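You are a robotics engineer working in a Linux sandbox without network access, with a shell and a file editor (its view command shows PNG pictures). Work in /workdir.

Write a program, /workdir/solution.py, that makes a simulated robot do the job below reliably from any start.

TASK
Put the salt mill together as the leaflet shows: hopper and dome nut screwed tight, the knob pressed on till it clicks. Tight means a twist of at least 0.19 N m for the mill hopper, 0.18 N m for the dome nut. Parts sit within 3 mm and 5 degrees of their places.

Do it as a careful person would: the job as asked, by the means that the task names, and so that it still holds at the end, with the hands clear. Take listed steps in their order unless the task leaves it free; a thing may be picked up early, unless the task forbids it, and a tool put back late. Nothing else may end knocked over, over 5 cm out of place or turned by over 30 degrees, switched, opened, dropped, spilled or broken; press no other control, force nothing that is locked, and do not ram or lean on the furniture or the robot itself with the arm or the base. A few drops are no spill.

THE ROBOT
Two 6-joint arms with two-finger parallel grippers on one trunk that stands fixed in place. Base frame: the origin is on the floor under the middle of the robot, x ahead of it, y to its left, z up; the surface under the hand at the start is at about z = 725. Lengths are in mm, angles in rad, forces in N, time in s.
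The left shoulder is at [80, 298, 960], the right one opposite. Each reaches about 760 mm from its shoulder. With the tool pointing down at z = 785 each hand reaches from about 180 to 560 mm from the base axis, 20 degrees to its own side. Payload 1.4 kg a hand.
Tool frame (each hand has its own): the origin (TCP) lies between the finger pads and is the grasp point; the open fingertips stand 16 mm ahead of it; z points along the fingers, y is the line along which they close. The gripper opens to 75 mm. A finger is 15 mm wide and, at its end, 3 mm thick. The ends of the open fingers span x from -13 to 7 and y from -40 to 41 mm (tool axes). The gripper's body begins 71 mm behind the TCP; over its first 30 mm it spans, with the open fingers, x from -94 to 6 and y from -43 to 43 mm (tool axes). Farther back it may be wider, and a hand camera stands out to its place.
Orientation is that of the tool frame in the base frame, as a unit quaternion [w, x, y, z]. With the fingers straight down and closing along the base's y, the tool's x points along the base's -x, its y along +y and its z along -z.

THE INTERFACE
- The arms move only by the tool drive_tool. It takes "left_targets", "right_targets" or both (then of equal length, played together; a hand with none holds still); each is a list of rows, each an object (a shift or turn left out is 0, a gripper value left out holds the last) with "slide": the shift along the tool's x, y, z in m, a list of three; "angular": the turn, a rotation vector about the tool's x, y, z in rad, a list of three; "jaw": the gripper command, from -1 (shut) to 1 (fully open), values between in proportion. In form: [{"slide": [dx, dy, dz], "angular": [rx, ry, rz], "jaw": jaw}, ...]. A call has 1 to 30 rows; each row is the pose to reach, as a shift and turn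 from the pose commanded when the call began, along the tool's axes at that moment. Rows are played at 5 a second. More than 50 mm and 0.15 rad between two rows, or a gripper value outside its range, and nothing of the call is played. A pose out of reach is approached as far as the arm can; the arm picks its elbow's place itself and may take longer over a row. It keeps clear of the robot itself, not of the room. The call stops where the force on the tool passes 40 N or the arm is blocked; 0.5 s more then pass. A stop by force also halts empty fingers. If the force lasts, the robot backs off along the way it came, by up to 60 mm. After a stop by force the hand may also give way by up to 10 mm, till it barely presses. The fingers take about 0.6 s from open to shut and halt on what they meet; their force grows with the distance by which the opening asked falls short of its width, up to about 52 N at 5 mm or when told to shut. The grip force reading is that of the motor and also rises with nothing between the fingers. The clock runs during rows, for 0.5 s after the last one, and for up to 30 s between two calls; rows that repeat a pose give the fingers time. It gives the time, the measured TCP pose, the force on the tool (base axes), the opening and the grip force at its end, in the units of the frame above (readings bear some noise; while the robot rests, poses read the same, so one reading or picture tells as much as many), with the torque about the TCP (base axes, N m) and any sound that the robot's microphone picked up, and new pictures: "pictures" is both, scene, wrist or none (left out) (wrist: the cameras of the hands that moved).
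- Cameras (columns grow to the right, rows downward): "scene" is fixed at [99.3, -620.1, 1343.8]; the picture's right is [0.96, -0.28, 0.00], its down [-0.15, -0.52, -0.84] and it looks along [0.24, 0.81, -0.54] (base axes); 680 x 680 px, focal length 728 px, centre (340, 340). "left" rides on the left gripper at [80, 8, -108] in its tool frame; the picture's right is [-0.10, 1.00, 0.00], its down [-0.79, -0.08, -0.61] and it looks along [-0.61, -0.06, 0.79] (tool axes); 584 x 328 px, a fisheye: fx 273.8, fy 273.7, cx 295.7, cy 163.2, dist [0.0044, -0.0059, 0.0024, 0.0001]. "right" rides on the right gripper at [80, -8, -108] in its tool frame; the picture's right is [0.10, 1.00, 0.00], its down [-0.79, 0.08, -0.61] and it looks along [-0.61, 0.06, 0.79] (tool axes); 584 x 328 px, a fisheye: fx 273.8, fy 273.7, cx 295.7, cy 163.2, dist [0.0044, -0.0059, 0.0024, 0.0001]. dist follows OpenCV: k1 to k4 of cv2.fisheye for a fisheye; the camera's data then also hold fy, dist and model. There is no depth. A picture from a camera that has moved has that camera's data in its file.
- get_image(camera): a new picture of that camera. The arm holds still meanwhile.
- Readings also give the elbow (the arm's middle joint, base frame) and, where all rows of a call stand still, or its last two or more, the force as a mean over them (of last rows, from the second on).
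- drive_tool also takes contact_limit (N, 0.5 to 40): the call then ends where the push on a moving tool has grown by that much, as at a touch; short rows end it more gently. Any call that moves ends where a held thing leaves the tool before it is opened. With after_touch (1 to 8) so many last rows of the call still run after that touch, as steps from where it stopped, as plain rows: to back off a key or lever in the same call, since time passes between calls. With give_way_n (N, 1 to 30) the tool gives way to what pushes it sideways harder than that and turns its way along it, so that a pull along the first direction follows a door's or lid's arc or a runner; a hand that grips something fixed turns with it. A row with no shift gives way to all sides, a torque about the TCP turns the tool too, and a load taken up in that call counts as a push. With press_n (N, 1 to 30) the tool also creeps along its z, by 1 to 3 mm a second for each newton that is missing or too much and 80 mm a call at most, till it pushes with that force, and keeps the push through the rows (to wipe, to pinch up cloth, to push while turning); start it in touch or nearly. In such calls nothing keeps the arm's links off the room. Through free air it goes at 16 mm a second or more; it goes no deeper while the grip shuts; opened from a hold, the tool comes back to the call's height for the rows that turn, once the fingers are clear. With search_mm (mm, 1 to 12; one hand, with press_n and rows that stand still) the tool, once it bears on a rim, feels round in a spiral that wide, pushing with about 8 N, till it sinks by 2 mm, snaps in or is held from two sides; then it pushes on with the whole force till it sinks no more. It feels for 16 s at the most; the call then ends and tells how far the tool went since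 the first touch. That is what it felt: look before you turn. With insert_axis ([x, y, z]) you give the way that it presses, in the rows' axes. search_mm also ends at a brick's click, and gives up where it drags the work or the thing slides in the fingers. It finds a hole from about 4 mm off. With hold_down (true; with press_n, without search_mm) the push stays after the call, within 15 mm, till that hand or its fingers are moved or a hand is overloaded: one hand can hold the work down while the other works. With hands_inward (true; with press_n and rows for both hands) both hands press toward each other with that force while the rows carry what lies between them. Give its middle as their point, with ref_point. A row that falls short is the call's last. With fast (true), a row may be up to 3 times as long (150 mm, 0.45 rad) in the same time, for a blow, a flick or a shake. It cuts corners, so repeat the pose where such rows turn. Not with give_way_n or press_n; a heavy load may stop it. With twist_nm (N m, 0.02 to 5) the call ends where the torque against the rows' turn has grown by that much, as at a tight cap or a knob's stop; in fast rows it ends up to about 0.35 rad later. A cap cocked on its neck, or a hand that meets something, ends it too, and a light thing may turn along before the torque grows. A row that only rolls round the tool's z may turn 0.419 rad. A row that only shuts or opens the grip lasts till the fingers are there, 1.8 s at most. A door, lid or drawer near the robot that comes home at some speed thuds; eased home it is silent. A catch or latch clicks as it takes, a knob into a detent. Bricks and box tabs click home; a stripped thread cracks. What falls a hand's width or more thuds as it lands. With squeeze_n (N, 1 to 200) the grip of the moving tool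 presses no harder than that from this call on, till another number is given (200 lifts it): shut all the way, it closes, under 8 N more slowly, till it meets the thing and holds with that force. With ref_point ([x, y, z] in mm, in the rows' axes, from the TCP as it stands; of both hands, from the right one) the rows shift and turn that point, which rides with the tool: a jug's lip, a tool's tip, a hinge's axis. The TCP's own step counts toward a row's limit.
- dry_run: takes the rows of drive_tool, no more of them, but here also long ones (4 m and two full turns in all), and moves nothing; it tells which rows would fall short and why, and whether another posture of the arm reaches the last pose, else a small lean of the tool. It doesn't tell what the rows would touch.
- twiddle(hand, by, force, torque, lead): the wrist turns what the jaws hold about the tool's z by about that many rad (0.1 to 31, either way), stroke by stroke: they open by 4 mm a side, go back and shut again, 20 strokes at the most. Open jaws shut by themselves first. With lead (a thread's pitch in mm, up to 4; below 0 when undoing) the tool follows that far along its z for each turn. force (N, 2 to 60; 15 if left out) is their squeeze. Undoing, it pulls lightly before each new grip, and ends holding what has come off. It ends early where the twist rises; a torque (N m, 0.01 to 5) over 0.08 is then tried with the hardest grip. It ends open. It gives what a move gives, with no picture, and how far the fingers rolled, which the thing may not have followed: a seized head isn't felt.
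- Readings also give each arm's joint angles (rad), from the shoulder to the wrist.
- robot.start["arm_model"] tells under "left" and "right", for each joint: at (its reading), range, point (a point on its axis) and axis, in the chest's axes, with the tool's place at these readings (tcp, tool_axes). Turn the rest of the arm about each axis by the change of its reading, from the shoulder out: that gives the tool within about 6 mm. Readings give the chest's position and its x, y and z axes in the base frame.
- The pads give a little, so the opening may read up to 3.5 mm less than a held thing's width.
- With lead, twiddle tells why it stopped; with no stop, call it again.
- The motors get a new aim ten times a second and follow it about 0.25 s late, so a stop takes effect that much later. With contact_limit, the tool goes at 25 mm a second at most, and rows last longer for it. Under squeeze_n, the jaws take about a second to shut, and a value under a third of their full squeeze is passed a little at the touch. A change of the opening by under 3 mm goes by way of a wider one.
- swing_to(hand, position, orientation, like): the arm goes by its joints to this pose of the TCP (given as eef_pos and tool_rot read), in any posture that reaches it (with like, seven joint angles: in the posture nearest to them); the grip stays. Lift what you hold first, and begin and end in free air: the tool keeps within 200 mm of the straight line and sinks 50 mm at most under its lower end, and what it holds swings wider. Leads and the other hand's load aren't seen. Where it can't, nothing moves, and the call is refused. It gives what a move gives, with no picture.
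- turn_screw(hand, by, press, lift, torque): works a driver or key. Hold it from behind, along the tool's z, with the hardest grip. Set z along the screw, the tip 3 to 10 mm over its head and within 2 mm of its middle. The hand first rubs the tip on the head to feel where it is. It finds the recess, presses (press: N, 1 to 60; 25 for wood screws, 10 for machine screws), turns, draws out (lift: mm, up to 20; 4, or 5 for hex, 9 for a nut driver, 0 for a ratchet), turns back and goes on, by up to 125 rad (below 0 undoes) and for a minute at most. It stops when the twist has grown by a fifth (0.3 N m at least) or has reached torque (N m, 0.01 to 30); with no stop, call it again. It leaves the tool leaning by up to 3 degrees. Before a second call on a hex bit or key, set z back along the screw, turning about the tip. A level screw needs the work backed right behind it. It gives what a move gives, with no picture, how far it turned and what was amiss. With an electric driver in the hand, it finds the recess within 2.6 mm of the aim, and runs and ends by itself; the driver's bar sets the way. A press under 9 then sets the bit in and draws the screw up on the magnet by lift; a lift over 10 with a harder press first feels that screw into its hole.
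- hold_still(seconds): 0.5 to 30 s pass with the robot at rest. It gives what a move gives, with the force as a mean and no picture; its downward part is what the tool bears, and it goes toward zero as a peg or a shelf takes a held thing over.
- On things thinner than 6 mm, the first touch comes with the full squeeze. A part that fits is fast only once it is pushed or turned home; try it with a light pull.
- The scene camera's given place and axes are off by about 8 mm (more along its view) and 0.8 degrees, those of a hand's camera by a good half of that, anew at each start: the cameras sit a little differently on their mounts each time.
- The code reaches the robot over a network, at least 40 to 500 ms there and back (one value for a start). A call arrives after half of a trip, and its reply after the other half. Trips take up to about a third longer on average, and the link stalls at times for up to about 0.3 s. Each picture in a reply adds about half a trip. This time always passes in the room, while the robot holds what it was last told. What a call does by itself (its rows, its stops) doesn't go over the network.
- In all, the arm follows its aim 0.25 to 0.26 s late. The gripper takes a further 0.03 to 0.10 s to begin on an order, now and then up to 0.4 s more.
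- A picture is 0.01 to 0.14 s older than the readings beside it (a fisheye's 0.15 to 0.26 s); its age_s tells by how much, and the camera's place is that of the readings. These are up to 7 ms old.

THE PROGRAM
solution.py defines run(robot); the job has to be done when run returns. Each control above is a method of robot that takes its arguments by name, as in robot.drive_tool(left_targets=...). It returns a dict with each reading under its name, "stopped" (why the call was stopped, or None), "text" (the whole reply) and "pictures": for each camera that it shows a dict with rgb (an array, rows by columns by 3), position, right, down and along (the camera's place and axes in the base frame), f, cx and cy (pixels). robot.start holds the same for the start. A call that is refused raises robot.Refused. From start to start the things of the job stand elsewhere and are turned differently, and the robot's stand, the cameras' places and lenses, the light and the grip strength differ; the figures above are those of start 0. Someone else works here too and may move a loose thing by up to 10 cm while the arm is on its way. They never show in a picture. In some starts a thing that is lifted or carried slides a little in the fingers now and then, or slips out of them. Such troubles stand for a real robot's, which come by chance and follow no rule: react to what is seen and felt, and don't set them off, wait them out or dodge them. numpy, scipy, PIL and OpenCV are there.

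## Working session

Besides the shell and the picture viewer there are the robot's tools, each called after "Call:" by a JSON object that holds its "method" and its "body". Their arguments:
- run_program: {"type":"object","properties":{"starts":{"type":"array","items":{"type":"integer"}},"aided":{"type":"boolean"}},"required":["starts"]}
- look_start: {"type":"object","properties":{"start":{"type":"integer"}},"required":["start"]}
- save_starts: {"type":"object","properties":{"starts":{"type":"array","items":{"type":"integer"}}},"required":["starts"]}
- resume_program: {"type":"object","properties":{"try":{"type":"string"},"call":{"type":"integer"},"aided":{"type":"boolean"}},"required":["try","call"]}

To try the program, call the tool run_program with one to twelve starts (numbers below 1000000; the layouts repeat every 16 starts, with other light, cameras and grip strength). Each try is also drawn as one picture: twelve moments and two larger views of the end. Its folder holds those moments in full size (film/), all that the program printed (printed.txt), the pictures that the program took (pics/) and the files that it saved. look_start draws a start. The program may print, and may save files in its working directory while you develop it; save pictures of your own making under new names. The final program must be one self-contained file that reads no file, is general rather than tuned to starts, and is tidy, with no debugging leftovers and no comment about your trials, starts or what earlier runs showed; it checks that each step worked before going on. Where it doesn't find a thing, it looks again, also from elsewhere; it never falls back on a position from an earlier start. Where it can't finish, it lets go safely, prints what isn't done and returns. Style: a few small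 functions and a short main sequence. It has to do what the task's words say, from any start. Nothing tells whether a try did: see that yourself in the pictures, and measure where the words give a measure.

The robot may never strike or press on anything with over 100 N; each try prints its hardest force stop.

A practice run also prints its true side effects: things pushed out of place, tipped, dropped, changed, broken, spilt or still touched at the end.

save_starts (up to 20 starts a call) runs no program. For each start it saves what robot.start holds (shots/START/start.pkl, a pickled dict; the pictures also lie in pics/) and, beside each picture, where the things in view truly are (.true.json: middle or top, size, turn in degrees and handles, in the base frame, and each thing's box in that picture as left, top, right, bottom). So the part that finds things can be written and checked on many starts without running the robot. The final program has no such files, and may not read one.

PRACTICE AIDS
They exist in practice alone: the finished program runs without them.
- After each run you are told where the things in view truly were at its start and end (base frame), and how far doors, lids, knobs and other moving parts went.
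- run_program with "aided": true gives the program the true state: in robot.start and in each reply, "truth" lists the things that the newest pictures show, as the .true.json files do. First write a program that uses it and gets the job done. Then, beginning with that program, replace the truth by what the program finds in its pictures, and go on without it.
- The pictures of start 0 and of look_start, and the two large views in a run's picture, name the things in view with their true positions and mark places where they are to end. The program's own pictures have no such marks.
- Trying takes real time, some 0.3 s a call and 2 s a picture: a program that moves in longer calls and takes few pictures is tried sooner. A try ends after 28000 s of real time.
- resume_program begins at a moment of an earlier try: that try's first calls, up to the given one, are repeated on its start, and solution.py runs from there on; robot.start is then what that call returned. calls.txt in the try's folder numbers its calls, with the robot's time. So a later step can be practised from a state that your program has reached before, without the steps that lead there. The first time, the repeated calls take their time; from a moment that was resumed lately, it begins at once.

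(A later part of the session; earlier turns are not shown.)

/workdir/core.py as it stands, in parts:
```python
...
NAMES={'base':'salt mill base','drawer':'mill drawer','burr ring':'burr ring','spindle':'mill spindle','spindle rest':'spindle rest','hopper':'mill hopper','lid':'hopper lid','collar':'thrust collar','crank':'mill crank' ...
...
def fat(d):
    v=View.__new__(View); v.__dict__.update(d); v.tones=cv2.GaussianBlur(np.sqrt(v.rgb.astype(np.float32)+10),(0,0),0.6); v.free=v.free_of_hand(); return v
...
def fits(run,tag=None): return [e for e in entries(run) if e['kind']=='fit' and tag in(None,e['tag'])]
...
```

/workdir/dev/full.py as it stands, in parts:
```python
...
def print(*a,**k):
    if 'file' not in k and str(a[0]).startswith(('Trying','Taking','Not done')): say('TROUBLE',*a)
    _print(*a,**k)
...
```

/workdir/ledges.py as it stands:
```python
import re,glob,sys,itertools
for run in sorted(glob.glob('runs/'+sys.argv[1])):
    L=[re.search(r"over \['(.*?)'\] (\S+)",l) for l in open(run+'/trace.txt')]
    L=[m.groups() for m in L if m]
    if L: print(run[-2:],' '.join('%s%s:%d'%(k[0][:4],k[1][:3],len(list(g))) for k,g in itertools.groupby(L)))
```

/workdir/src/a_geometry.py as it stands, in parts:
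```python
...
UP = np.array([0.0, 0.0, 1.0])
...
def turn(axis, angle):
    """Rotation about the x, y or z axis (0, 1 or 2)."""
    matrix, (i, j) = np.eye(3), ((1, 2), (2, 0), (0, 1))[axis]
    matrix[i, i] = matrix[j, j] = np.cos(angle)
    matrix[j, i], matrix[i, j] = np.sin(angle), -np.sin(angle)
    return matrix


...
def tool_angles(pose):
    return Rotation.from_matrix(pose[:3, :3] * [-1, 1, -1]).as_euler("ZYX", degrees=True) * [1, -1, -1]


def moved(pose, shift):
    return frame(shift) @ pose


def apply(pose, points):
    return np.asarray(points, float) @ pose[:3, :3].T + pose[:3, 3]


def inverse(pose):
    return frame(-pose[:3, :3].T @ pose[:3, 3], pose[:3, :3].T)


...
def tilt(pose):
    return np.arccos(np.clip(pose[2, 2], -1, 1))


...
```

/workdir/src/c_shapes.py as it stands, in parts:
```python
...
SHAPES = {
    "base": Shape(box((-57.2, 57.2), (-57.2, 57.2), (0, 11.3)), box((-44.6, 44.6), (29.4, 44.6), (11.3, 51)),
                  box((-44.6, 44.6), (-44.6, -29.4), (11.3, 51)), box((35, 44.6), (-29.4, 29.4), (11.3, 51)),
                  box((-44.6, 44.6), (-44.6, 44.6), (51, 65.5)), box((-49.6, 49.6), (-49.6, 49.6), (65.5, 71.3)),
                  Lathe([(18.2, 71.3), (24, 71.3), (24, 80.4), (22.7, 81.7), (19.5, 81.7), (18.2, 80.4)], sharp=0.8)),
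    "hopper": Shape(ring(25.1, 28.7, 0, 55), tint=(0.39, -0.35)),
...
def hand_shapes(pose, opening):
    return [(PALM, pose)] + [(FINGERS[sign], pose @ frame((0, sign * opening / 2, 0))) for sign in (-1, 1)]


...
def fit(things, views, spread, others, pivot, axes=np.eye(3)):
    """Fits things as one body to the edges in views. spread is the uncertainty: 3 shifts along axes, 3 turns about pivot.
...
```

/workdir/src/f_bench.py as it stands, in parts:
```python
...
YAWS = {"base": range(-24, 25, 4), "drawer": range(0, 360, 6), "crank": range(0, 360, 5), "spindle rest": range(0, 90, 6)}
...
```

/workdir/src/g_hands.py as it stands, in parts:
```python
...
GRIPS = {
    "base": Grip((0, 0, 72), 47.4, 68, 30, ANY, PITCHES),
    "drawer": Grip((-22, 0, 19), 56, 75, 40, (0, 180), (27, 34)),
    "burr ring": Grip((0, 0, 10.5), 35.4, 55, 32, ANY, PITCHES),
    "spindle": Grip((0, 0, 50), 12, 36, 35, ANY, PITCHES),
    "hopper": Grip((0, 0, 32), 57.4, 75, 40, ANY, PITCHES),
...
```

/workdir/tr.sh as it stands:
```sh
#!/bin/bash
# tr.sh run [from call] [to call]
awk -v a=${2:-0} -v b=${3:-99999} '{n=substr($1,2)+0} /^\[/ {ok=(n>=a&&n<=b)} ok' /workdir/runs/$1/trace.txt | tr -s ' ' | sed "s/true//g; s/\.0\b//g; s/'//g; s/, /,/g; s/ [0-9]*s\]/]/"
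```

```bash
cd /workdir && for s in 16 18 19 22 23 24 25 26; do echo "== $s"; ./tr.sh 021_start$s 51 | grep -E "rear|pushed|drawer drawer|CHECKPOINT (put the drawer|push)|TROUBLE.*drawer" | cut -c1-150 | head -24; done
```

```text
== 16
[81] rear [drawer] [-53.1,-4.4,13.7] ([346,57] y-98 t1 z737)
[82] rear [drawer] [-44.9,-4,9.4] ([355,51] y-93 t0 z737)
[88] rear [drawer] [-53.5,3.7,13.2] ([346,49] y-81 t0 z737)
[89] rear [drawer] [-26.8,0.3,16.2] ([372,54] y-90 t0 z740)
[90] rear [drawer] [-7.7,0.7,13.2] ([391,54] y-90 t1 z737)
[94] CHECKPOINT put the drawer in call 94 real 492 cpu 56
[97] drawer drawer 1 q0.56 d [ 5. -0.2 0.1] r [ 0. -0.5 -0.5] at [386.4 55. 735.4] -0 sup [42] ([389,55] y-90 t4 z734)
[101] pushed [drawer] [-40.8,6.5,-37.2] ([389,55] y-90 t4 z734)
[104] drawer drawer 1 q0.36 d [-1.1 -0.1 -0.4] r [-0. 2.4 -0. ] at [430.2 55.7 735.1] 0 sup [109] ([389,55] y-90 t4 z734)
[105] CHECKPOINT push the drawer home call 105 real 532 cpu 59
[973] drawer drawer 1 q0.43 d [ 5.7 -0.1 0.2] r [-0. -1.3 0. ] at [391.9 25.6 735.7] -2 sup [16] ([341,26] y-92 t4 z733)
== 18
[54] TROUBLE Trying to put the drawer in: the hopper is not where it was seen
[112] rear [drawer] [-53.4,-4.1,13.9] ([496,7] y-98 t0 z737)
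[113] rear [drawer] [-45.5,-4.9,13.2] ([504,2] y-92 t3 z737)
[119] rear [drawer] [-52.4,3.8,14.8] ([499,4] y-82 t0 z737)
[120] rear [drawer] [-45.3,2.2,11.9] ([505,6] y-88 t1 z737)
[127] rear [drawer] [-52.7,-4,14.6] ([497,10] y-98 t1 z737)
[128] rear [drawer] [-45.5,-3.7,14.4] ([504,4] y-92 t4 z737)
[134] rear [drawer] [-51.3,3.5,14.7] ([499,5] y-83 t0 z737)
[135] rear [drawer] [-45.8,0.3,11] ([503,7] y-90 t1 z737)
[136] TROUBLE Trying to put the drawer in: the drawer does not enter its bay
[179] TROUBLE Trying to put the drawer in: the fingers missed the drawer
[215] TROUBLE Trying to put the drawer in: the fingers missed the drawer
[215] TROUBLE Not done: put the drawer in
== 19
[64] rear [drawer] [-54.5,-5,13.2] ([396,7] y-98 t1 z737)
[65] rear [drawer] [-47,-3,9.7] ([405,4] y-93 t2 z737)
[71] rear [drawer] [-53.8,3.1,13] ([398,0] y-82 t1 z737)
[72] rear [drawer] [-26.6,0.2,13.9] ([424,5] y-91 t1 z737)
[73] rear [drawer] [-12.2,0.6,12.9] ([439,5] y-91 t2 z737)
[77] CHECKPOINT put the drawer in call 77 real 429 cpu 53
[80] drawer drawer 1 q0.59 d [13.3 -0.7 1.1] r [ 0. 1.4 -0.2] at [437.4 -6.6 738. ] -2 sup [42] ([436,5] y-91 t4 z733)
[84] pushed [drawer] [-8,6.2,-4.9] ([475,4] y-90 t0 z737)
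[87] drawer drawer 1 q0.61 d [ 0. -0.4 1.4] r [-0. -1.2 0.4] at [479.9 -8.6 737.8] -0 sup [44] ([474,4] y-88 t0 z737)
[91] pushed [drawer] [5.8,-1.5,-2.3] ([482,4] y-89 t0 z737)
[94] drawer drawer 1 q0.63 d [ 8.5 -0.3 0.9] r [-0. -0.7 0. ] at [488.2 -8.2 737.3] -0 sup [53] ([482,4] y-89 t0 z737)
[98] pushed [drawer] [5.4,-1,-1.6] ([482,4] y-89 t0 z737)
[99] TROUBLE Trying to push the drawer home: the drawer does not go home
[130] drawer drawer 1 q0.64 d [13.6 -0.3 0.6] r [0. 2.8 0.1] at [483.2 -8. 738. ] -1 sup [32] ([482,4] y-89 t0 z737)
[134] pushed [drawer] [6,0.8,-2] ([482,4] y-89 t0 z737)
[137] drawer drawer 1 q0.61 d [ 9.9 -0.4 1.6] r [-0. -1.9 -0. ] at [489.5 -8.2 737.9] -1 sup [35] ([482,4] y-89 t0 z737)
[138] CHECKPOINT push the drawer home call 138 real 628 cpu 73
== 22
[110] rear [drawer] [-52.5,-3.1,13.3] ([499,8] y-98 t1 z738)
[111] rear [drawer] [-26.8,0.7,14.7] ([523,5] y-90 t1 z738)
[112] rear [drawer] [-10,0.7,11.6] ([540,5] y-89 t1 z737)
[116] CHECKPOINT put the drawer in call 116 real 563 cpu 56
[119] drawer drawer 1 q0.56 d [12.4 0.2 0.2] r [-0. -0.1 -0.5] at [529.3 -5.7 736.4] -2 sup [38] ([538,5] y-90 t4 z734)
[123] pushed [drawer] [-10.4,-5.4,-5.9] ([577,6] y-91 t0 z737)
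[126] drawer drawer 1 q0.53 d [8.9 0.1 0. ] r [ 0. 1.3 -0.3] at [569.2 -6.8 736.6] -2 sup [31] ([576,6] y-91 t0 z737)
[130] pushed [drawer] [-11.6,-3.1,-6.6] ([579,6] y-91 t0 z737)
[133] drawer drawer 1 q0.58 d [-3.7 0.5 -0.5] r [-0. -0.1 -0.1] at [576.9 -6.9 735.6] -1 sup [27] ([579,6] y-91 t0 z737)
[137] pushed [drawer] [-12.3,-2.7,-6.3] ([580,5] y-91 t0 z737)
[138] TROUBLE Trying to push the drawer home: the drawer does not go home
[167] drawer drawer 1 q0.57 d [-4.2 1. 0.4] r [-0. -0. -0.2] at [576.5 -5.8 736.5] -1 sup [39] ([579,6] y-91 t0 z737)
[171] pushed [drawer] [4.3,-1.8,-1.4] ([582,6] y-90 t0 z737)
[174] drawer drawer 1 q0.60 d [3.1 0.7 1.2] r [ 0. 3. -0.2] at [573.8 -6.1 737.7] -1 sup [28] ([582,6] y-90 t0 z737)
[178] pushed [drawer] [5.6,-1.9,-0.7] ([582,6] y-90 t0 z737)
[181] drawer drawer 1 q0.65 d [ 8.3 -0. 0.2] r [-0. -0.3 0. ] at [579.3 -6.7 736.4] -1 sup [38] ([582,6] y-90 t0 z737)
[185] pushed [drawer] [5.6,-2,-1] ([582,6] y-90 t0 z737)
[186] TROUBLE Trying to push the drawer home: the drawer does not go home
[216] drawer drawer 1 q0.68 d [-0.8 0.1 -0.2] r [-0. -0.5 0.1] at [580.1 -6.8 736.2] -1 sup [37] ([582,6] y-90 t0 z737)
[217] CHECKPOINT push the drawer home call 217 real 902 cpu 96
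== 23
[81] rear [drawer] [-53.6,-5.7,14.2] ([396,57] y-98 t1 z737)
[82] rear [drawer] [-45,-4.1,9.8] ([405,53] y-93 t0 z737)
[89] rear [drawer] [-52.9,2.7,14.3] ([397,50] y-82 t1 z737)
[90] rear [drawer] [-46.2,1.9,9.1] ([404,55] y-88 t0 z736)
[96] rear [drawer] [-52.5,-5.2,14.5] ([397,56] y-98 t0 z737)
[97] rear [drawer] [-45.9,-1,12] ([404,55] y-92 t2 z737)
[103] rear [drawer] [-51.9,2,14.6] ([399,50] y-82 t1 z736)
[104] rear [drawer] [-30.3,-0.7,13.9] ([419,55] y-90 t1 z737)
[105] rear [drawer] [-13.1,0.4,13.9] ([436,55] y-90 t2 z737)
[109] CHECKPOINT put the drawer in call 109 real 523 cpu 55
[112] drawer drawer 1 q0.62 d [-0.9 0.3 -0.4] r [-0. -2.6 -0.4] at [448.7 51.9 735.4] -1 sup [22] ([434,55] y-90 t4 z733)
[116] pushed [drawer] [3.1,-1.8,-2.4] ([482,56] y-90 t0 z737)
[119] drawer drawer 1 q0.61 d [-1.2 0.4 0.5] r [-0. -0.6 -0.1] at [495.2 51.4 736.3] -0 sup [24] ([482,56] y-90 t0 z737)
[120] CHECKPOINT push the drawer home call 120 real 555 cpu 58
== 24
[84] rear [drawer] [-53.9,-5,13] ([395,7] y-99 t1 z737)
[85] rear [drawer] [-44.3,-1,9.8] ([405,5] y-93 t1 z737)
[91] rear [drawer] [-54,4.3,11.9] ([394,1] y-82 t1 z737)
[92] rear [drawer] [-33,0.3,13] ([414,5] y-91 t2 z737)
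[93] rear [drawer] [-7.7,0.3,12.3] ([439,5] y-91 t2 z737)
[97] CHECKPOINT put the drawer in call 97 real 491 cpu 60
[100] drawer drawer 1 q0.64 d [-2.6 -0.3 0.3] r [-0.1 -4. -0.5] at [436.8 3.6 736.5] -1 sup [44] ([437,5] y-91 t4 z733)
[104] pushed [drawer] [-7.5,6.2,-4.5] ([474,5] y-88 t0 z737)
[107] drawer drawer 1 q0.62 d [ 9.2 -0.4 0.4] r [ 0. -0.1 0.5] at [471.1 3.1 736.4] 1 sup [30] ([473,4] y-88 t0 z737)
[111] pushed [drawer] [5.3,-2.5,-1.8] ([482,5] y-90 t0 z737)
[114] drawer drawer 1 q0.67 d [9. 0.1 0.6] r [ 0. -0.7 -0. ] at [481. 4. 736.2] 0 sup [40] ([482,5] y-90 t0 z737)
[115] CHECKPOINT push the drawer home call 115 real 549 cpu 64
[1153] drawer drawer 1 q0.66 d [-6. -0.4 1. ] r [-0.2 3.2 -0. ] at [429.4 17.2 736.5] 3 sup [28] ([436,18] y-86 t0 z737)
[1157] pushed [drawer] [-9.2,6.1,-2.1] ([436,17] y-86 t0 z737)
[1160] drawer drawer 1 q0.62 d [11.8 0.1 1. ] r [-0.2 2.8 0.2] at [427.6 16.7 737. ] 4 sup [40] ([435,17] y-85 t0 z737)
[1164] pushed [drawer] [-9.9,6.1,-2.7] ([435,17] y-85 t0 z737)
[1167] drawer drawer 1 q0.55 d [-2.1 -0.7 0.2] r [ 0. -0.5 0.2] at [433.9 17. 735.5] 4 sup [42] ([435,17] y-85 t0 z737)
[1171] pushed [drawer] [4,1,-1.3] ([436,17] y-86 t0 z737)
[1172] TROUBLE Trying to see that the drawer has stayed home: the drawer does not go home
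[1202] drawer drawer 1 q0.62 d [ 8.1 0.2 -0.1] r [-0. 0.1 0.2] at [433.7 17. 735.7] 4 sup [43] ([436,17] y-86 t0 z737)
[1206] pushed [drawer] [4.5,-1.8,-1] ([436,17] y-86 t0 z737)
[1209] drawer drawer 1 q0.60 d [8.9 0.2 0.3] r [ 0. -0.5 0.2] at [434.6 17.2 735.7] 4 sup [32] ([436,17] y-86 t0 z737)
== 25
[80] TROUBLE Trying to put the drawer in: the fingers missed the drawer
[124] rear [drawer] [-54,-4.3,12.4] ([396,109] y-99 t1 z737)
[125] rear [drawer] [-37.1,-0.8,13.6] ([411,106] y-90 t3 z737)
[131] rear [drawer] [-54.8,4.1,11.5] ([395,104] y-84 t1 z737)
[132] rear [drawer] [-46.1,0.4,11.3] ([403,107] y-89 t4 z737)
[138] rear [drawer] [-54.1,-3.9,12.3] ([397,110] y-99 t1 z737)
[139] rear [drawer] [-32.5,-0.5,13.9] ([417,106] y-90 t2 z737)
[140] rear [drawer] [-6.6,-0.4,12.9] ([444,106] y-90 t2 z737)
[144] CHECKPOINT put the drawer in call 144 real 665 cpu 73
[146] drawer drawer 1 q0.58 d [2.2 0.7 1.6] r [-0.1 -2.8 -0.1] at [458.3 94.3 737.5] -2 sup [32] ([443,106] y-90 t0 z737)
[150] pushed [drawer] [3.3,-3.3,-1.7] ([482,106] y-90 t0 z737)
[153] drawer drawer 1 q0.64 d [13. 0.4 1. ] r [ 0. 2.9 -0.2] at [489.5 93.1 737.4] -1 sup [38] ([482,106] y-90 t0 z737)
[157] pushed [drawer] [4.1,-2.3,-2.3] ([482,106] y-90 t0 z737)
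[160] drawer drawer 1 q0.65 d [-0.8 0.2 -0.5] r [-0. -0.2 -0. ] at [495.6 92.8 735.3] -1 sup [42] ([482,106] y-90 t0 z737)
[161] CHECKPOINT push the drawer home call 161 real 708 cpu 78
== 26
[82] rear [drawer] [-53.1,-4.8,12.9] ([396,107] y-98 t1 z737)
[83] rear [drawer] [-44.5,-3.2,8.5] ([405,104] y-94 t0 z737)
[89] rear [drawer] [-53.5,3.7,13.9] ([395,102] y-83 t1 z737)
[90] rear [drawer] [-36.1,-0.6,13.8] ([411,105] y-92 t3 z737)
[91] rear [drawer] [-9.1,-0.4,13.6] ([438,105] y-91 t2 z737)
[95] CHECKPOINT put the drawer in call 95 real 477 cpu 59
[98] drawer drawer 1 q0.64 d [-3.4 0.4 0.3] r [-0.1 -3.7 -0.8] at [449. 97.2 736.4] -2 sup [49] ([436,105] y-91 t4 z733)
[102] pushed [drawer] [-7,6.9,-5.5] ([473,104] y-88 t0 z737)
[105] drawer drawer 1 q0.55 d [ 6.9 -0.4 0.3] r [0. 0.3 0.4] at [482.2 95.2 736.2] -0 sup [38] ([472,104] y-88 t0 z737)
[109] pushed [drawer] [-10.6,5.7,-4.5] ([479,104] y-88 t0 z737)
[112] drawer drawer 1 q0.57 d [14.1 -0.6 0.5] r [0. 0.3 0.2] at [489.7 94.6 736.1] -0 sup [48] ([478,104] y-88 t0 z737)
[116] pushed [drawer] [-8.4,3.9,-5.5] ([481,104] y-89 t0 z737)
[117] TROUBLE Trying to push the drawer home: the drawer does not go home
[148] drawer drawer 1 q0.61 d [12.4 -0.5 0.9] r [0. 2.9 0.2] at [487.6 94.5 737.2] -1 sup [45] ([481,104] y-89 t0 z737)
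[152] pushed [drawer] [3.7,3,-1.5] ([482,103] y-90 t0 z737)
[155] drawer drawer 1 q0.59 d [ 4.5 -0.5 0.8] r [0. 2.8 0.1] at [489.9 94.4 736.7] -1 sup [43] ([482,103] y-90 t0 z737)
[159] pushed [drawer] [4.6,1.2,-0.5] ([482,103] y-90 t0 z737)
[162] drawer drawer 1 q0.63 d [ 4.5 -0.6 0.8] r [0. 2.9 0.2] at [489.9 94.3 736.5] -1 sup [42] ([482,103] y-90 t0 z737)
[166] pushed [drawer] [4.6,2.8,-0.9] ([482,103] y-90 t0 z737)
[167] TROUBLE Trying to push the drawer home: the drawer does not go home
[197] drawer drawer 1 q0.62 d [-4.6 -0.5 0.9] r [0. 2.9 0.2] at [490.8 94.3 736.2] -1 sup [42] ([482,103] y-90 t0 z737)
[201] pushed [drawer] [4.4,2.8,-1.1] ([482,103] y-90 t0 z737)
[204] drawer drawer 1 q0.62 d [-5.2 -0.5 0.8] r [0. 3.1 0.2] at [490.4 94.3 735.9] -1 sup [36] ([482,103] y-90 t0 z737)
[208] pushed [drawer] [5,2.2,-0.7] ([482,103] y-90 t0 z737)
```

```bash
cd /workdir && python3 ledges.py '021_*'; python3 ledges.py '01[1-9]_*'; ./tr.sh 021_start24 193 518 | grep -v watcher | grep -v "measure base" | cut -c1-170 | head -70
```

```text
16 burr82:1 spin82:1 spin72:1 hopp82.:1 lid183:1 lid171:1 lid150:1 lid127:1 coll183:1 coll171:1 cran183:1 cran171:1 dome182:1 knob177:1
19 burr82:1 spin82:2 spin72:27 spin82:1 spin72:1 hopp82.:1 lid183:1 lid171:1 lid150:5 lid127:1 coll183:1 coll171:1 cran183:1 cran171:1 dome182:1
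20 burr82:1 spin82:10 spin72:27
22 burr82:2 spin82:1 spin72:1 hopp82.:1 lid183:2 lid150:8 lid127:1 coll183:1 coll171:2 cran183:8 cran171:3 dome182:1
23 burr82:1 spin82:4 spin72:12 hopp82.:2 lid183:1 lid171:1 lid150:1 lid127:1 coll183:1 coll171:1 cran183:1 cran171:1
24 burr82:1 spin82:4 spin72:10 spin82:3 spin72:4 hopp82.:1 lid183:1 lid171:1 lid150:1 lid127:1 coll183:1 coll171:1 cran183:1 cran171:1 dome182:1 knob177:1
25 burr82:1 spin82:2 spin72:1 hopp82.:4 lid183:1 lid171:1 lid150:1 lid127:1 coll183:1 coll171:1 cran183:1 cran171:1 dome182:1 knob177:11
t3 lid183:1 lid171:1 lid149:1 lid127:1 coll183:1 coll171:6 cran183:2
t3 cran183:1 dome183:2
[193] CHECKPOINT put the burr ring in call 193 real 753 cpu 76
[197] measure spindle 1 q0.68 d [ 2. -1. -2.2] r [-0. 0. 0.] at [463.5 208.7 728.8] -2 sup [39] ([473,211] y-92 t0 z731)
[201] grip spindle 1 q0.66 d [-0.7 0.6 1.8] r [-0.3 0.1 0. ] at [463.3 209.1 730. ] -2 sup [34] ([474,212] y-92 t0 z731)
[204] offer [spindle] [[-41.9,19.6,-0],[12.9,49.7,-0]] -1 ([444,20] y-121 t0 z819)
[206] grip spindle 1 q0.40 d [-1.7 1.2 0.6] r [ 1.6 1.6 -0. ] at [431.9 16. 832.1] -27 sup [151,143] ([444,20] y-121 t0 z819)
[206] grip spindle 1 q0.46 d [-5.6 5.9 -3.1] r [ 2.1 1.8 -0. ] at [428.1 20.7 828.4] -27 sup [151,143] ([444,20] y-121 t0 z819)
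[217] grip spindle 1 q0.31 d [-2.7 0.6 -2. ] r [-1. 0.2 -0. ] at [441.4 11.7 817.3] -27 sup [148,144] ([453,19] y-120 t4 z806)
[217] grip spindle 1 q0.40 d [-9.2 7.9 -3.8] r [4.3 4.8 0. ] at [435. 19. 815.5] -27 sup [148,144] ([453,19] y-120 t4 z806)
[229] over [spindle] 82 [0,0,0] [5.2,-3.9,5.7] ([455,18] y-120 t9 z800)
[230] dipped [spindle,spindle] [7.6,-5.5,-1.4] ([457,16] y-120 t9 z795) ([457,16] y-120 t9 z795)
[231] again [spindle,spindle] [9.3,-6.7,-1.8] ([458,15] y-120 t11 z795) ([458,15] y-120 t11 z795)
[240] over [spindle] 82 [0,0,0] [2.8,-2.3,3.9] ([453,19] y-121 t6 z799)
[241] dipped [spindle,spindle] [5.5,-4.1,-1.1] ([455,17] y-121 t6 z795) ([455,17] y-121 t6 z795)
[242] again [spindle,spindle] [6.2,-4.8,-1.3] ([456,17] y-121 t6 z795) ([456,17] y-121 t6 z795)
[251] over [spindle] 82 [0,0,0] [3.6,-2.6,3.6] ([454,19] y-120 t6 z799)
[252] dipped [spindle,spindle] [5.1,-3.6,-1.1] ([455,17] y-120 t6 z795) ([455,17] y-120 t6 z795)
[253] again [spindle,spindle] [5.5,-3.9,-1.4] ([456,17] y-120 t7 z795) ([456,17] y-120 t7 z795)
[264] grip spindle 1 q0.45 d [-4.7 5.6 1.5] r [ 3.7 3.5 -0. ] at [438.1 19.6 810.7] -26 sup [168,141] ([454,19] y-120 t7 z799)
[264] grip spindle 1 q0.50 d [-5. 5.8 0.3] r [ 3.8 4. -0. ] at [437.8 19.8 809.4] -26 sup [168,141] ([454,19] y-120 t7 z799)
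[276] over [spindle] 82 [0.535,-0.451,0] [-0.2,0.2,1.7] ([453,19] y-120 t0 z797)
[277] dipped [spindle,spindle] [-0.8,0.9,-9.2] ([454,19] y-119 t1 z787) ([454,19] y-119 t1 z787)
[286] grip spindle 1 q0.61 d [ 0.6 -0.5 -0.7] r [ 0. -0.1 0. ] at [440.6 16.3 797.4] -27 sup [161,131] ([454,18] y-121 t1 z788)
[293] over [spindle] 72 [0,0,0] [0.4,-0.7,3.2] ([454,18] y-120 t1 z789)
[294] dipped [spindle,spindle] [-0.196,0.315,-0.25] ([454,19] y-120 t1 z787) ([454,19] y-120 t1 z787)
[295] again [spindle,spindle] [-0.131,0.273,-0.436] ([454,19] y-120 t1 z787) ([454,19] y-120 t1 z787)
[296] over [spindle] 72 [0,0,0] [1.4,-0.6,4.1] ([454,19] y-120 t1 z790)
[297] dipped [spindle,spindle] [0.263,0.321,-0.234] ([454,19] y-120 t1 z787) ([454,19] y-120 t1 z787)
[298] again [spindle,spindle] [0.283,0.331,-0.38] ([454,19] y-120 t1 z787) ([454,19] y-120 t1 z787)
[301] over [spindle] 72 [0,0,0] [0.7,-0.9,2.7] ([454,18] y-121 t1 z789)
[302] dipped [spindle,spindle] [0.288,-0.566,-0.22] ([454,18] y-121 t1 z787) ([454,18] y-121 t1 z787)
[303] again [spindle,spindle] [0.6,-0.8,-0.3] ([454,18] y-121 t1 z787) ([454,18] y-121 t1 z787)
[307] grip spindle 1 q0.61 d [-0.2 0.3 -0.1] r [ 0.3 0.2 -0. ] at [440.4 16.6 796.7] -27 sup [145,141] ([454,18] y-120 t1 z787)
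[317] over [spindle] 72 [0.535,-0.451,0] [1.4,-0.9,3.4] ([455,18] y-121 t1 z790)
[318] dipped [spindle,spindle] [0.414,0.013,-0.593] ([454,18] y-121 t1 z787) ([454,18] y-121 t1 z787)
[319] again [spindle,spindle] [0.4,0,-0.9] ([454,18] y-121 t1 z787) ([454,18] y-121 t1 z787)
[321] over [spindle] 72 [-0.535,0.451,0] [0.1,-0,2.4] ([454,19] y-120 t1 z789)
[322] dipped [spindle,spindle] [-0.334,0.384,-0.608] ([454,19] y-120 t1 z787) ([454,19] y-120 t1 z787)
[323] again [spindle,spindle] [-0.3,0.4,-0.8] ([454,19] y-120 t1 z787) ([454,19] y-120 t1 z787)
[326] over [spindle] 72 [-0.123,-0.689,0] [0.5,-1.2,2.9] ([454,18] y-121 t1 z789)
[327] dipped [spindle,spindle] [-0.208,-0.197,-0.612] ([454,18] y-121 t1 z787) ([454,18] y-121 t1 z787)
[328] again [spindle,spindle] [-0.2,-0.2,-0.8] ([454,18] y-121 t1 z787) ([454,18] y-121 t1 z787)
[333] grip spindle 1 q0.55 d [-0.3 0.4 -0.7] r [ 0.7 0.5 -0. ] at [440.2 17.3 797.3] -26 sup [146,134] ([454,19] y-120 t1 z789)
[345] over [spindle] 72 [0.123,0.689,0] [0.9,0.2,2.7] ([454,19] y-120 t1 z790)
[346] dipped [spindle,spindle] [0,0.9,-1] ([454,19] y-120 t1 z787) ([454,19] y-120 t1 z787)
[347] again [spindle,spindle] [0.1,0.8,-1.4] ([454,19] y-120 t1 z787) ([454,19] y-120 t1 z787)
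[352] over [spindle] 72 [-0.658,-0.238,0] [0,-0.6,2.6] ([452,19] y-121 t1 z790)
[353] dipped [spindle,spindle] [0,-0.4,-1.2] ([452,19] y-121 t1 z787) ([452,19] y-121 t1 z787)
[354] again [spindle,spindle] [-0.1,-0.4,-1.5] ([452,19] y-121 t1 z787) ([452,19] y-121 t1 z787)
[357] over [spindle] 72 [0.658,0.238,0] [1.1,-0.2,1.6] ([453,20] y-119 t1 z788)
[358] dipped [spindle,spindle] [0.5,0.3,-1.3] ([453,20] y-119 t0 z787) ([453,20] y-119 t0 z787)
[359] again [spindle,spindle] [0.5,0.2,-1.5] ([453,20] y-119 t0 z787) ([453,20] y-119 t0 z787)
[364] grip spindle 1 q0.56 d [-1.8 1.8 -2.9] r [ 1.7 1.7 -0. ] at [438.8 17.6 795.6] -26 sup [160,121] ([453,19] y-120 t1 z790)
[376] over [spindle] 72 [0.1,-1.5,0] [-0.9,0.1,2] ([452,20] y-120 t2 z791)
[377] dipped [spindle,spindle] [-0.7,0.1,-4] ([452,19] y-120 t1 z787) ([452,19] y-120 t1 z787)
[378] lowered [spindle] 5.8 [2,-1.8] ([454,18] y-120 t1 z787)
[380] grip spindle 1 q0.68 d [-2. 1.5 -1.2] r [ 0.4 1.2 -0. ] at [439.5 16.2 791.3] -27 sup [146,129] ([454,18] y-120 t1 z787)
[381] lowered [spindle] 5.7 [1,-0.8] ([455,17] y-120 t2 z787)
[383] grip spindle 1 q0.61 d [-1.2 1. 0.3] r [ 0.7 0.9 -0. ] at [439.8 15.9 791.9] -27 sup [161,127] ([455,17] y-120 t2 z787)
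[383] TROUBLE Trying to put the spindle in: the spindle does not go down
[402] offer [spindle] [[-41.3,38.2,0.7],[28.2,31.9,0]] -1 ([448,20] y-121 t2 z823)
[404] grip spindle 1 q0.62 d [-1.4 1.5 0.6] r [ 0.5 0.4 -0. ] at [431.8 20.1 828.2] -27 sup [167,59] ([448,20] y-121 t2 z823)
[415] grip spindle 1 q0.62 d [-0.4 0.5 -0.1] r [0.8 0.7 0. ] at [440.5 15.3 812.1] -27 sup [183,63] ([455,16] y-120 t1 z807)
[427] over [spindle] 82 [0,0,0] [3,-2.3,5] ([456,16] y-120 t2 z806)
[428] dipped [spindle,spindle] [4.5,-3.4,4.7] ([457,15] y-120 t1 z807) ([457,15] y-120 t1 z807)
[429] again [spindle,spindle] [6.1,-4.5,4.8] ([458,15] y-120 t1 z807) ([458,15] y-120 t1 z807)
[438] over [spindle] 82 [0,0,0] [5.5,-3.9,5.9] ([458,15] y-121 t1 z807)
[439] dipped [spindle,spindle] [8.3,-5.8,4.7] ([460,13] y-121 t1 z807) ([460,13] y-121 t1 z807)
[440] again [spindle,spindle] [9,-6.4,4.7] ([461,13] y-121 t2 z807) ([461,13] y-121 t2 z807)
[449] over [spindle] 82 [0,0,0] [-1.2,0.7,1.4] ([451,20] y-121 t3 z801)
[450] dipped [spindle,spindle] [0.7,-0.5,-5.1] ([453,18] y-121 t3 z796) ([453,18] y-121 t3 z796)
```

```bash
cd /workdir && for s in 19 20 23; do echo "== $s"; ./tr.sh 021_start$s 150 | awk '/CHECKPOINT put the burr/{f=1} /CHECKPOINT put the spindle/{f=0} f' | grep -E "grip|dipped|lowered|TROUBLE|offer" | sed 's/ sup \[[0-9,]*\]//; s/\[spindle,spindle\]//; s/) (.*)$/)/' | cut -c1-130 | head -26; done
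```

```text
== 19
[200] grip spindle 1 q0.50 d [-0.6 -0.4 2.5] r [-0.5 0.1 -0. ] at [444.5 210.9 730.1] 9 ([442,223] y-79 t0 z731)
[203] offer [spindle] [[-42.7,19.3,-0],[81.8,49.6,0.1]] -1 ([456,32] y-117 t1 z832)
[205] grip spindle 1 q0.54 d [-2.5 2.1 0.8] r [0.7 0.9 0. ] at [449.2 19.9 832.4] -28 ([456,32] y-117 t1 z832)
[211] grip spindle 1 q0.59 d [-1.2 -0.5 -1.4] r [0.1 1.4 0. ] at [454.5 18.4 807.1] -28 ([461,32] y-117 t1 z809)
[224] dipped  [-1.1,0.9,-2] ([459,34] y-116 t2 z807)
[229] dipped  [-0.7,-0.1,-2.4] ([460,34] y-116 t2 z807)
[240] grip spindle 1 q0.49 d [ 1.7 -0.4 1.5] r [-1.5 -2.5 0. ] at [462.2 15.8 806.9] -28 ([463,32] y-116 t4 z806)
[253] dipped  [5.8,-3.8,8.6] ([465,30] y-116 t1 z807)
[264] dipped  [5.5,-4.1,8.3] ([465,30] y-116 t1 z807)
[275] dipped  [2.4,-1.8,8.2] ([464,31] y-116 t1 z807)
[287] grip spindle 1 q0.55 d [-0.1 0.1 0.3] r [-0.1 -0.1 -0. ] at [458.3 17.4 806.8] -27 ([463,31] y-116 t0 z807)
[300] dipped  [3.2,-2.5,9.2] ([464,30] y-117 t1 z807)
[311] dipped  [3.3,-2.3,8.6] ([464,30] y-117 t1 z807)
[322] dipped  [3,-3,9.1] ([464,30] y-116 t0 z807)
[334] grip spindle 1 q0.58 d [ 0.1 0. -0.2] r [0.1 0.1 0. ] at [459.7 16.6 806.7] -27 ([464,31] y-117 t1 z807)
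[347] dipped  [4.9,-3,10.3] ([464,30] y-117 t1 z807)
[358] dipped  [4.4,-3.8,9.9] ([465,30] y-116 t1 z807)
[369] dipped  [4.9,-3.2,9.4] ([465,29] y-118 t1 z807)
[381] grip spindle 1 q0.60 d [0.3 0.5 1.7] r [-1.1 -1.3 -0. ] at [460.5 15.9 808.2] -27 ([465,29] y-117 t0 z807)
[394] dipped  [4.3,-4.7,10.9] ([466,28] y-116 t0 z807)
[405] dipped  [4.8,-3.9,10.8] ([466,27] y-117 t1 z807)
[416] dipped  [4.3,-4.8,10.4] ([466,27] y-116 t1 z807)
[428] grip spindle 1 q0.52 d [ 1.5 -0.6 0.3] r [-0.5 -0.8 -0. ] at [462.5 14. 808.8] -28 ([467,27] y-117 t1 z807)
[441] dipped  [7.8,-5.2,11.1] ([467,26] y-118 t2 z807)
[452] dipped  [7.3,-5.7,10.9] ([466,26] y-117 t1 z807)
[463] dipped  [7,-5.1,10.9] ([466,25] y-117 t2 z807)
== 20
[322] grip spindle 1 q0.61 d [ 0.6 -0.3 1.8] r [-0.6 -0.1 0. ] at [523.4 364.2 728.6] 78 ([523,370] y-101 t0 z731)
[325] offer [spindle] [[-32.2,25.5,-0.6],[43,31.9,0.1]] -1 ([444,22] y-137 t2 z832)
[327] grip spindle 1 q0.46 d [-0.7 0.5 1.3] r [ 0.4 -0.4 -0. ] at [437.5 16.4 830.8] 43 ([444,22] y-137 t2 z832)
[338] grip spindle 1 q0.40 d [-3.8 3.5 0.3] r [1.1 2.1 0. ] at [431.6 24.4 805.8] 43 ([443,27] y-137 t2 z807)
[338] grip spindle 1 q0.48 d [-7.5 6.5 1.1] r [ 2. 2.1 -0. ] at [427.9 27.4 806.7] 43 ([443,27] y-137 t2 z807)
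[351] dipped  [-15.1,12.9,-0.8] ([443,27] y-136 t3 z807)
[362] dipped  [-14.6,11.9,-0.8] ([444,26] y-135 t4 z807)
[373] dipped  [-13.4,12.2,-0.9] ([444,25] y-136 t4 z807)
[385] grip spindle 1 q0.60 d [-1.2 -0.4 2.1] r [-0.6 0.6 0. ] at [431.8 22.8 808.9] 43 ([446,24] y-136 t6 z806)
[398] dipped  [1.3,-1,0.3] ([458,14] y-132 t24 z806)
[409] dipped  [2,-2,-0.4] ([458,13] y-133 t26 z806)
[417] dipped  [-0.2,-0.9,0.1] ([456,14] y-133 t28 z806)
[427] grip spindle 1 q0.39 d [-1. -1.2 0. ] r [0.4 1.3 0. ] at [444.3 10.1 808.6] 42 ([456,15] y-133 t28 z808)
[427] grip spindle 1 q0.45 d [ 2.2 -4.5 -0.3] r [-1.2 0.2 0. ] at [447.6 6.9 808.3] 42 ([456,15] y-133 t28 z808)
[432] dipped  [-0.144,0.486,0.459] ([455,17] y-132 t26 z806)
[438] dipped  [-0.115,-0.427,0.567] ([456,16] y-133 t27 z806)
[443] dipped  [0.9,-0.3,0.6] ([456,16] y-133 t27 z806)
[453] grip spindle 1 q0.49 d [ 2. -2.3 -0.3] r [-1.3 -0.7 -0. ] at [448.1 7.2 808.2] 42 ([456,14] y-133 t27 z808)
[461] dipped  [-3.4,1.1,-10.3] ([451,18] y-132 t30 z796)
[471] grip spindle 1 q0.55 d [-2.1 1.4 0.7] r [ 0.8 1.3 -0. ] at [440.2 13.8 796.2] 42 ([452,18] y-132 t30 z797)
[484] dipped  [-4.6,3.2,-0.1] ([451,20] y-132 t29 z797)
[495] dipped  [-4.1,3.2,-0.2] ([451,19] y-132 t29 z797)
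[506] dipped  [-4.1,3.1,-0.2] ([451,19] y-132 t29 z797)
[518] grip spindle 1 q0.55 d [ 0.8 -0.7 -0.1] r [-0.5 -0.6 -0. ] at [442.3 13.4 796.4] 43 ([451,19] y-132 t29 z797)
[531] dipped  [-3.1,2,-0.1] ([452,19] y-132 t29 z797)
[542] dipped  [-2.8,2.2,-0.2] ([452,18] y-131 t29 z797)
== 23
[180] grip spindle 1 q0.67 d [ 0.6 -0.4 1.8] r [-0.6 0. 0. ] at [478.4 273.7 729.1] 23 ([471,281] y-66 t0 z731)
[183] offer [spindle] [[-42.5,19.4,-0.6],[81.7,49.8,0]] -1 ([443,22] y-102 t1 z834)
[185] grip spindle 1 q0.52 d [-1.9 2.1 2.1] r [-0.1 -0.1 0. ] at [444.3 16.5 833.1] -13 ([443,22] y-102 t1 z834)
[196] grip spindle 1 q0.51 d [-0.1 0.9 -1.2] r [ 0.9 0.1 -0. ] at [454. 19. 807.6] -12 ([452,25] y-101 t0 z810)
[199] dipped  [-0.6,0.5,-1.6] ([451,23] y-102 t0 z807)
[205] dipped  [-1,0.6,-1.5] ([451,23] y-102 t1 z807)
[209] dipped  [0.5,0.1,-1.5] ([453,23] y-102 t1 z807)
[215] grip spindle 1 q0.45 d [-1.1 0.3 1.1] r [0. 0.4 0. ] at [453.6 16.1 810.6] -12 ([453,22] y-102 t0 z812)
[215] grip spindle 1 q0.63 d [-1.1 0.9 1.8] r [-0.9 -0.6 -0. ] at [453.5 16.8 811.4] -12 ([453,22] y-102 t0 z812)
[219] dipped  [-1.2,0.8,-6.6] ([453,22] y-102 t1 z799)
[222] grip spindle 1 q0.50 d [ 2.2 -2.4 0.9] r [-2.1 -2. -0. ] at [455.7 13.5 800.6] -12 ([454,21] y-102 t1 z800)
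[235] dipped  [1.1,-1.6,1.6] ([453,20] y-101 t3 z796)
[241] dipped  [1.3,-1.2,1.5] ([453,20] y-102 t3 z796)
[245] dipped  [1.2,-1.1,1.4] ([453,20] y-102 t3 z796)
[251] grip spindle 1 q0.55 d [ 1.1 -1. 1.3] r [-1.5 -1.7 0. ] at [455.5 14.5 800. ] -12 ([454,20] y-101 t3 z797)
[264] dipped  [2.2,-2.6,2.6] ([454,20] y-101 t5 z796)
[275] dipped  [2.4,-1.7,2.8] ([453,20] y-102 t4 z796)
[286] dipped  [1.6,-1.9,2.9] ([453,20] y-101 t4 z796)
[298] grip spindle 1 q0.52 d [ 0.5 -0.4 0.2] r [-0.4 -0.4 0. ] at [454.9 14.4 799. ] -12 ([454,20] y-101 t4 z796)
[311] dipped  [2.5,-1.1,3.3] ([453,20] y-102 t4 z796)
[322] dipped  [1.9,-2.1,3.2] ([453,19] y-101 t5 z796)
[333] dipped  [1.9,-2,3.1] ([453,20] y-101 t4 z796)
[345] grip spindle 1 q0.53 d [ 0.1 0. -0.3] r [0.1 0. 0. ] at [454.5 14.5 798.7] -12 ([454,19] y-101 t5 z795)
[358] dipped  [1.7,-2.7,3] ([454,19] y-100 t5 z796)
[369] dipped  [2.8,-1.3,3.1] ([453,19] y-101 t5 z796)
[380] dipped  [1.6,-2.6,3] ([453,19] y-101 t5 z796)
```

```bash
cd /workdir && cat > /tmp/g1.py <<'EOF'
from core import *
rows=[]
for run in sorted(glob.glob('runs/021_*')):
    run=run[5:]; F=fits(run,'grip'); out={}
    for e in F:
        v=e['views'][0]; n=e['names'][0]
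        if e['q']<0.45: continue
        g=inverse(v['hand'])@e['motion']@e['poses'][n]
        out.setdefault((v['side'][0],n),[]).append((apply(g,GRIPS[n].point)[1],np.degrees(np.arcsin(g[1,2]))))
    print(run[-2:],' '.join('%s:%s %.1f/%.1f'%(k[0],k[1][:4],*np.median(x,0)) for k,x in sorted(out.items())))
EOF
./py /tmp/g1.py
```

```text
16 l:burr 1.1/-0.5 l:cran 0.9/0.8 l:dome 0.6/-0.1 l:draw 1.0/0.3 l:hopp 0.7/0.5 l:spin 0.6/0.3 r:base 0.4/-0.4 r:coll 0.7/-0.1 r:cran 0.5/-0.9 r:dome 0.9/-0.3 r:knob 0.7/0.2 r:lid 0.4/0.2
17 l:draw 0.7/0.0 r:knob 0.3/0.2
18 l:draw 1.2/-0.1 l:hopp 1.0/-0.3
19 l:base 0.9/-0.3 l:burr 0.6/-0.0 l:dome 1.1/0.2 l:draw 0.8/-0.2 l:hopp 0.8/0.0 l:lid 0.8/0.2 l:spin 1.0/0.5 r:coll 0.3/-0.2 r:cran 0.1/1.0
20 l:base 0.8/-0.1 l:burr 0.3/-0.9 l:coll 0.4/-0.2 l:draw 0.7/0.1 l:lid 0.4/0.0 l:spin -0.5/1.6
21 
22 l:burr 0.7/0.0 l:draw 1.0/-0.1 l:spin 0.7/0.6 r:base 1.1/0.3 r:coll 1.1/-0.3 r:cran 1.2/-1.8 r:dome 1.4/-0.5 r:draw 0.9/0.6 r:hopp 0.8/0.7 r:lid 0.8/-0.0
23 l:base 1.0/-0.5 l:burr 0.7/-1.0 l:coll 0.8/-0.2 l:draw 0.9/-0.3 l:hopp 0.6/-0.1 l:lid 0.7/-0.1 l:spin 0.7/0.7 r:cran 0.3/-0.5
24 l:base 0.8/0.3 l:burr 0.6/-0.4 l:draw 0.5/0.5 l:hopp 0.7/-0.0 l:knob 0.2/-0.1 l:spin 1.0/-0.4 r:burr 1.0/-1.4 r:coll 1.2/-0.5 r:cran 1.1/0.7 r:dome 0.6/0.6 r:knob 1.3/0.8 r:lid 0.8/-0.1
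25 l:base 1.5/-0.3 l:burr 1.2/-0.6 l:cran 2.0/-1.0 l:dome 1.3/-0.1 l:draw 1.4/-0.2 l:hopp 1.4/-0.4 l:lid 1.4/-0.2 l:spin 0.3/0.1 r:coll 0.9/-0.1 r:dome 0.8/-0.0 r:draw 0.7/0.2 r:knob 0.2/3.2
26 l:draw 0.4/-0.5 r:draw 0.1/0.1
27 r:draw 0.7/0.4
```

```bash
cd /workdir && cat > /tmp/g2.py <<'EOF'
from core import *
def trial(run,name,first=True):
    F=[e for e in fits(run,'grip') if e['names'][0]==name and len(e['views'])>1]
    for e in F[:1]:
        views=[fat(v) for v in e['views']]; hand=views[0].hand; P=e['poses'][name]
        others=[(SHAPES[n],p) for n,p in e['all'].items()]+hand_shapes(hand,views[0].opening+2)
        t=e['truth'][NAMES[name]]; s=''
        for drop in (0,0,6,12,18):
            sh,lean=(1.5,0.03) if s=='' else (3,0.08)
            Q=moved(P,-drop*UP)
            m,q=fit([(SHAPES[name],Q)],views,np.r_[sh,0.6,sh,0.008,lean,0.06*(name in YAWS)],others,apply(hand,(0,0,10)),turn(2,np.radians(tool_angles(hand)[0])))
            s+=' | %.2f dz%5.1f t%2.0f'%(q,(m@Q)[2,3]-t['foot_top_z'][0],np.degrees(tilt(m@Q)))
        print(run[-2:],name[:5],e['n'],'t',t['tilt'],s)
for r in (16,19,20,22,23,24,25): trial('021_start%d'%r,'spindle')
for n in ('burr ring','hopper','lid','collar','crank','dome nut','knob'):
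    for r in (16,19,24,25): trial('021_start%d'%r,n)
EOF
time ./py /tmp/g2.py
```

```text
16 spind 282 t 1  | 0.54 dz  0.3 t 1 | 0.54 dz  0.4 t 1 | 0.39 dz -4.9 t 1 | 0.42 dz-15.3 t 2 | 0.42 dz-17.0 t 4
19 spind 205 t 1  | 0.54 dz  0.0 t 2 | 0.53 dz -0.5 t 2 | 0.55 dz  1.1 t 0 | 0.33 dz-11.5 t 7 | 0.31 dz-22.2 t 5
20 spind 327 t 2  | 0.48 dz -1.3 t 1 | 0.47 dz -0.8 t 1 | 0.47 dz -1.4 t 4 | 0.43 dz-16.9 t 1 | 0.38 dz-21.5 t 3
22 spind 312 t 1  | 0.50 dz -0.3 t 2 | 0.51 dz -0.2 t 1 | 0.50 dz  0.1 t 1 | 0.31 dz-16.4 t 3 | 0.40 dz-22.3 t 2
23 spind 185 t 1  | 0.53 dz -0.9 t 1 | 0.53 dz  1.0 t 3 | 0.40 dz -9.4 t 4 | 0.42 dz-16.4 t 2 | 0.36 dz-24.3 t 2
24 spind 206 t 0  | 0.36 dz 13.3 t 3 | 0.47 dz 17.2 t 6 | 0.53 dz  6.1 t 1 | 0.58 dz  1.9 t 0 | 0.61 dz  1.6 t 2
25 spind 260 t 1  | 0.61 dz -0.8 t 0 | 0.54 dz  2.7 t 2 | 0.30 dz-10.2 t 4 | 0.36 dz-17.4 t 3 | 0.42 dz-21.8 t 1
16 burr  253 t 0  | 0.58 dz  0.1 t 2 | 0.57 dz  0.2 t 2 | 0.59 dz  0.1 t 2 | 0.44 dz-18.7 t 2 | 0.44 dz-19.5 t 2
19 burr  174 t 1  | 0.63 dz  0.3 t 1 | 0.63 dz  0.3 t 1 | 0.62 dz  0.3 t 1 | 0.42 dz-18.0 t 2 | 0.43 dz-18.1 t 2
24 burr  167 t 1  | 0.68 dz -0.4 t 1 | 0.68 dz -0.4 t 1 | 0.68 dz -0.4 t 1 | 0.45 dz-19.8 t 1 | 0.43 dz-17.5 t 0
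25 burr  226 t 0  | 0.70 dz  0.0 t 1 | 0.71 dz  0.0 t 1 | 0.72 dz  0.0 t 1 | 0.35 dz-20.6 t 1 | 0.34 dz-20.7 t 2
16 hoppe 326 t 1  | 0.71 dz -1.4 t 1 | 0.74 dz -1.4 t 1 | 0.69 dz -1.5 t 0 | 0.68 dz -1.5 t 0 | 0.31 dz-21.4 t 3
19 hoppe 733 t 1  | 0.75 dz -0.1 t 1 | 0.73 dz -0.0 t 1 | 0.77 dz -0.1 t 1 | 0.73 dz -0.2 t 1 | 0.33 dz-21.9 t 3
24 hoppe 531 t 0  | 0.70 dz -1.1 t 0 | 0.70 dz -1.1 t 0 | 0.72 dz -1.1 t 0 | 0.35 dz-12.8 t 7 | 0.41 dz-14.5 t 5
25 hoppe 332 t 1  | 0.75 dz -0.2 t 1 | 0.74 dz -0.2 t 0 | 0.75 dz -0.2 t 1 | 0.74 dz -0.2 t 1 | 0.35 dz-19.1 t 0
16 lid 397 t 0  | 0.58 dz  0.9 t 1 | 0.59 dz  0.9 t 1 | 0.57 dz  0.9 t 1 | 0.32 dz -1.7 t 8 | 0.20 dz-21.3 t 1
19 lid 803 t 0  | 0.61 dz  1.3 t 1 | 0.61 dz  1.4 t 1 | 0.62 dz  1.4 t 1 | 0.40 dz -3.4 t 1 | 0.22 dz-19.7 t 3
24 lid 608 t 1  | 0.59 dz  1.8 t 1 | 0.60 dz  1.8 t 1 | 0.59 dz  1.8 t 1 | 0.50 dz -1.7 t 1 | 0.30 dz-15.1 t 1
25 lid 420 t 1  | 0.61 dz  1.4 t 1 | 0.63 dz  1.4 t 1 | 0.63 dz  1.4 t 1 | 0.31 dz -6.9 t 3 | 0.25 dz-16.3 t 7
16 colla 457 t 2  | 0.66 dz -0.4 t 1 | 0.65 dz -0.3 t 1 | 0.73 dz -0.3 t 1 | 0.35 dz -7.9 t 1 | 0.27 dz -8.6 t 1
19 colla 907 t 1  | 0.85 dz -0.6 t 1 | 0.84 dz -0.6 t 1 | 0.82 dz -0.6 t 1 | 0.46 dz -9.8 t 2 | 0.22 dz-26.5 t 1
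24 colla 685 t 1  | 0.84 dz -0.3 t 0 | 0.85 dz -0.3 t 0 | 0.85 dz -0.3 t 0 | 0.50 dz-10.2 t 1 | 0.51 dz -9.5 t 1
25 colla 476 t 0  | 0.85 dz -0.7 t 0 | 0.85 dz -0.6 t 1 | 0.85 dz -0.7 t 0 | 0.50 dz -9.0 t 2 | 0.50 dz -9.7 t 2
16 crank 555 t 1  | 0.55 dz  0.6 t 2 | 0.54 dz  0.7 t 2 | 0.56 dz  0.5 t 1 | 0.32 dz-10.9 t 2 | 0.35 dz-11.4 t 2
19 crank 950 t 1  | 0.58 dz  2.1 t 1 | 0.56 dz  1.9 t 1 | 0.58 dz  2.2 t 0 | 0.40 dz -8.8 t 8 | 0.37 dz-12.3 t 9
24 crank 743 t 2  | 0.61 dz  3.7 t 2 | 0.60 dz  3.8 t 2 | 0.61 dz  3.6 t 2 | 0.36 dz -6.5 t 4 | 0.33 dz -8.0 t 2
25 crank 523 t 2  | 0.59 dz  5.6 t 4 | 0.60 dz  4.1 t 4 | 0.46 dz  2.3 t 3 | 0.31 dz -5.6 t 4 | 0.32 dz -5.8 t 4
16 dome  595 t 1  | 0.85 dz -1.0 t 1 | 0.84 dz -1.1 t 1 | 0.86 dz -1.1 t 1 | 0.23 dz-19.2 t 1 | 0.23 dz-19.9 t 2
19 dome  985 t 0  | 0.78 dz -0.5 t 2 | 0.81 dz -0.6 t 3 | 0.81 dz -0.6 t 3 | 0.40 dz-12.3 t 0 | 0.28 dz-17.3 t 1
24 dome  792 t 1  | 0.72 dz  0.2 t 1 | 0.73 dz  0.2 t 1 | 0.73 dz  0.2 t 1 | 0.32 dz-14.0 t 3 | 0.28 dz-27.3 t15
25 dome  575 t 0  | 0.82 dz -1.6 t 1 | 0.74 dz -1.2 t 0 | 0.80 dz -1.6 t 1 | 0.34 dz-10.5 t 2 | 0.27 dz-23.1 t 8
16 knob 947 t 1  | 0.80 dz  0.1 t 1 | 0.81 dz  0.1 t 2 | 0.78 dz  0.0 t 2 | 0.45 dz-12.3 t 1 | 0.37 dz-13.2 t 4
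24 knob 1133 t 1  | 0.66 dz -0.5 t 1 | 0.66 dz -0.5 t 1 | 0.67 dz -0.4 t 1 | 0.48 dz -2.1 t 1 | 0.15 dz-19.2 t 8
25 knob 899 t 6  | 0.38 dz -1.1 t 2 | 0.61 dz  4.0 t 4 | 0.38 dz -1.4 t 3 | 0.33 dz -6.6 t 1 | 0.31 dz-12.4 t 4
real	0m32.161s
user	0m52.867s
sys	0m2.839s
```

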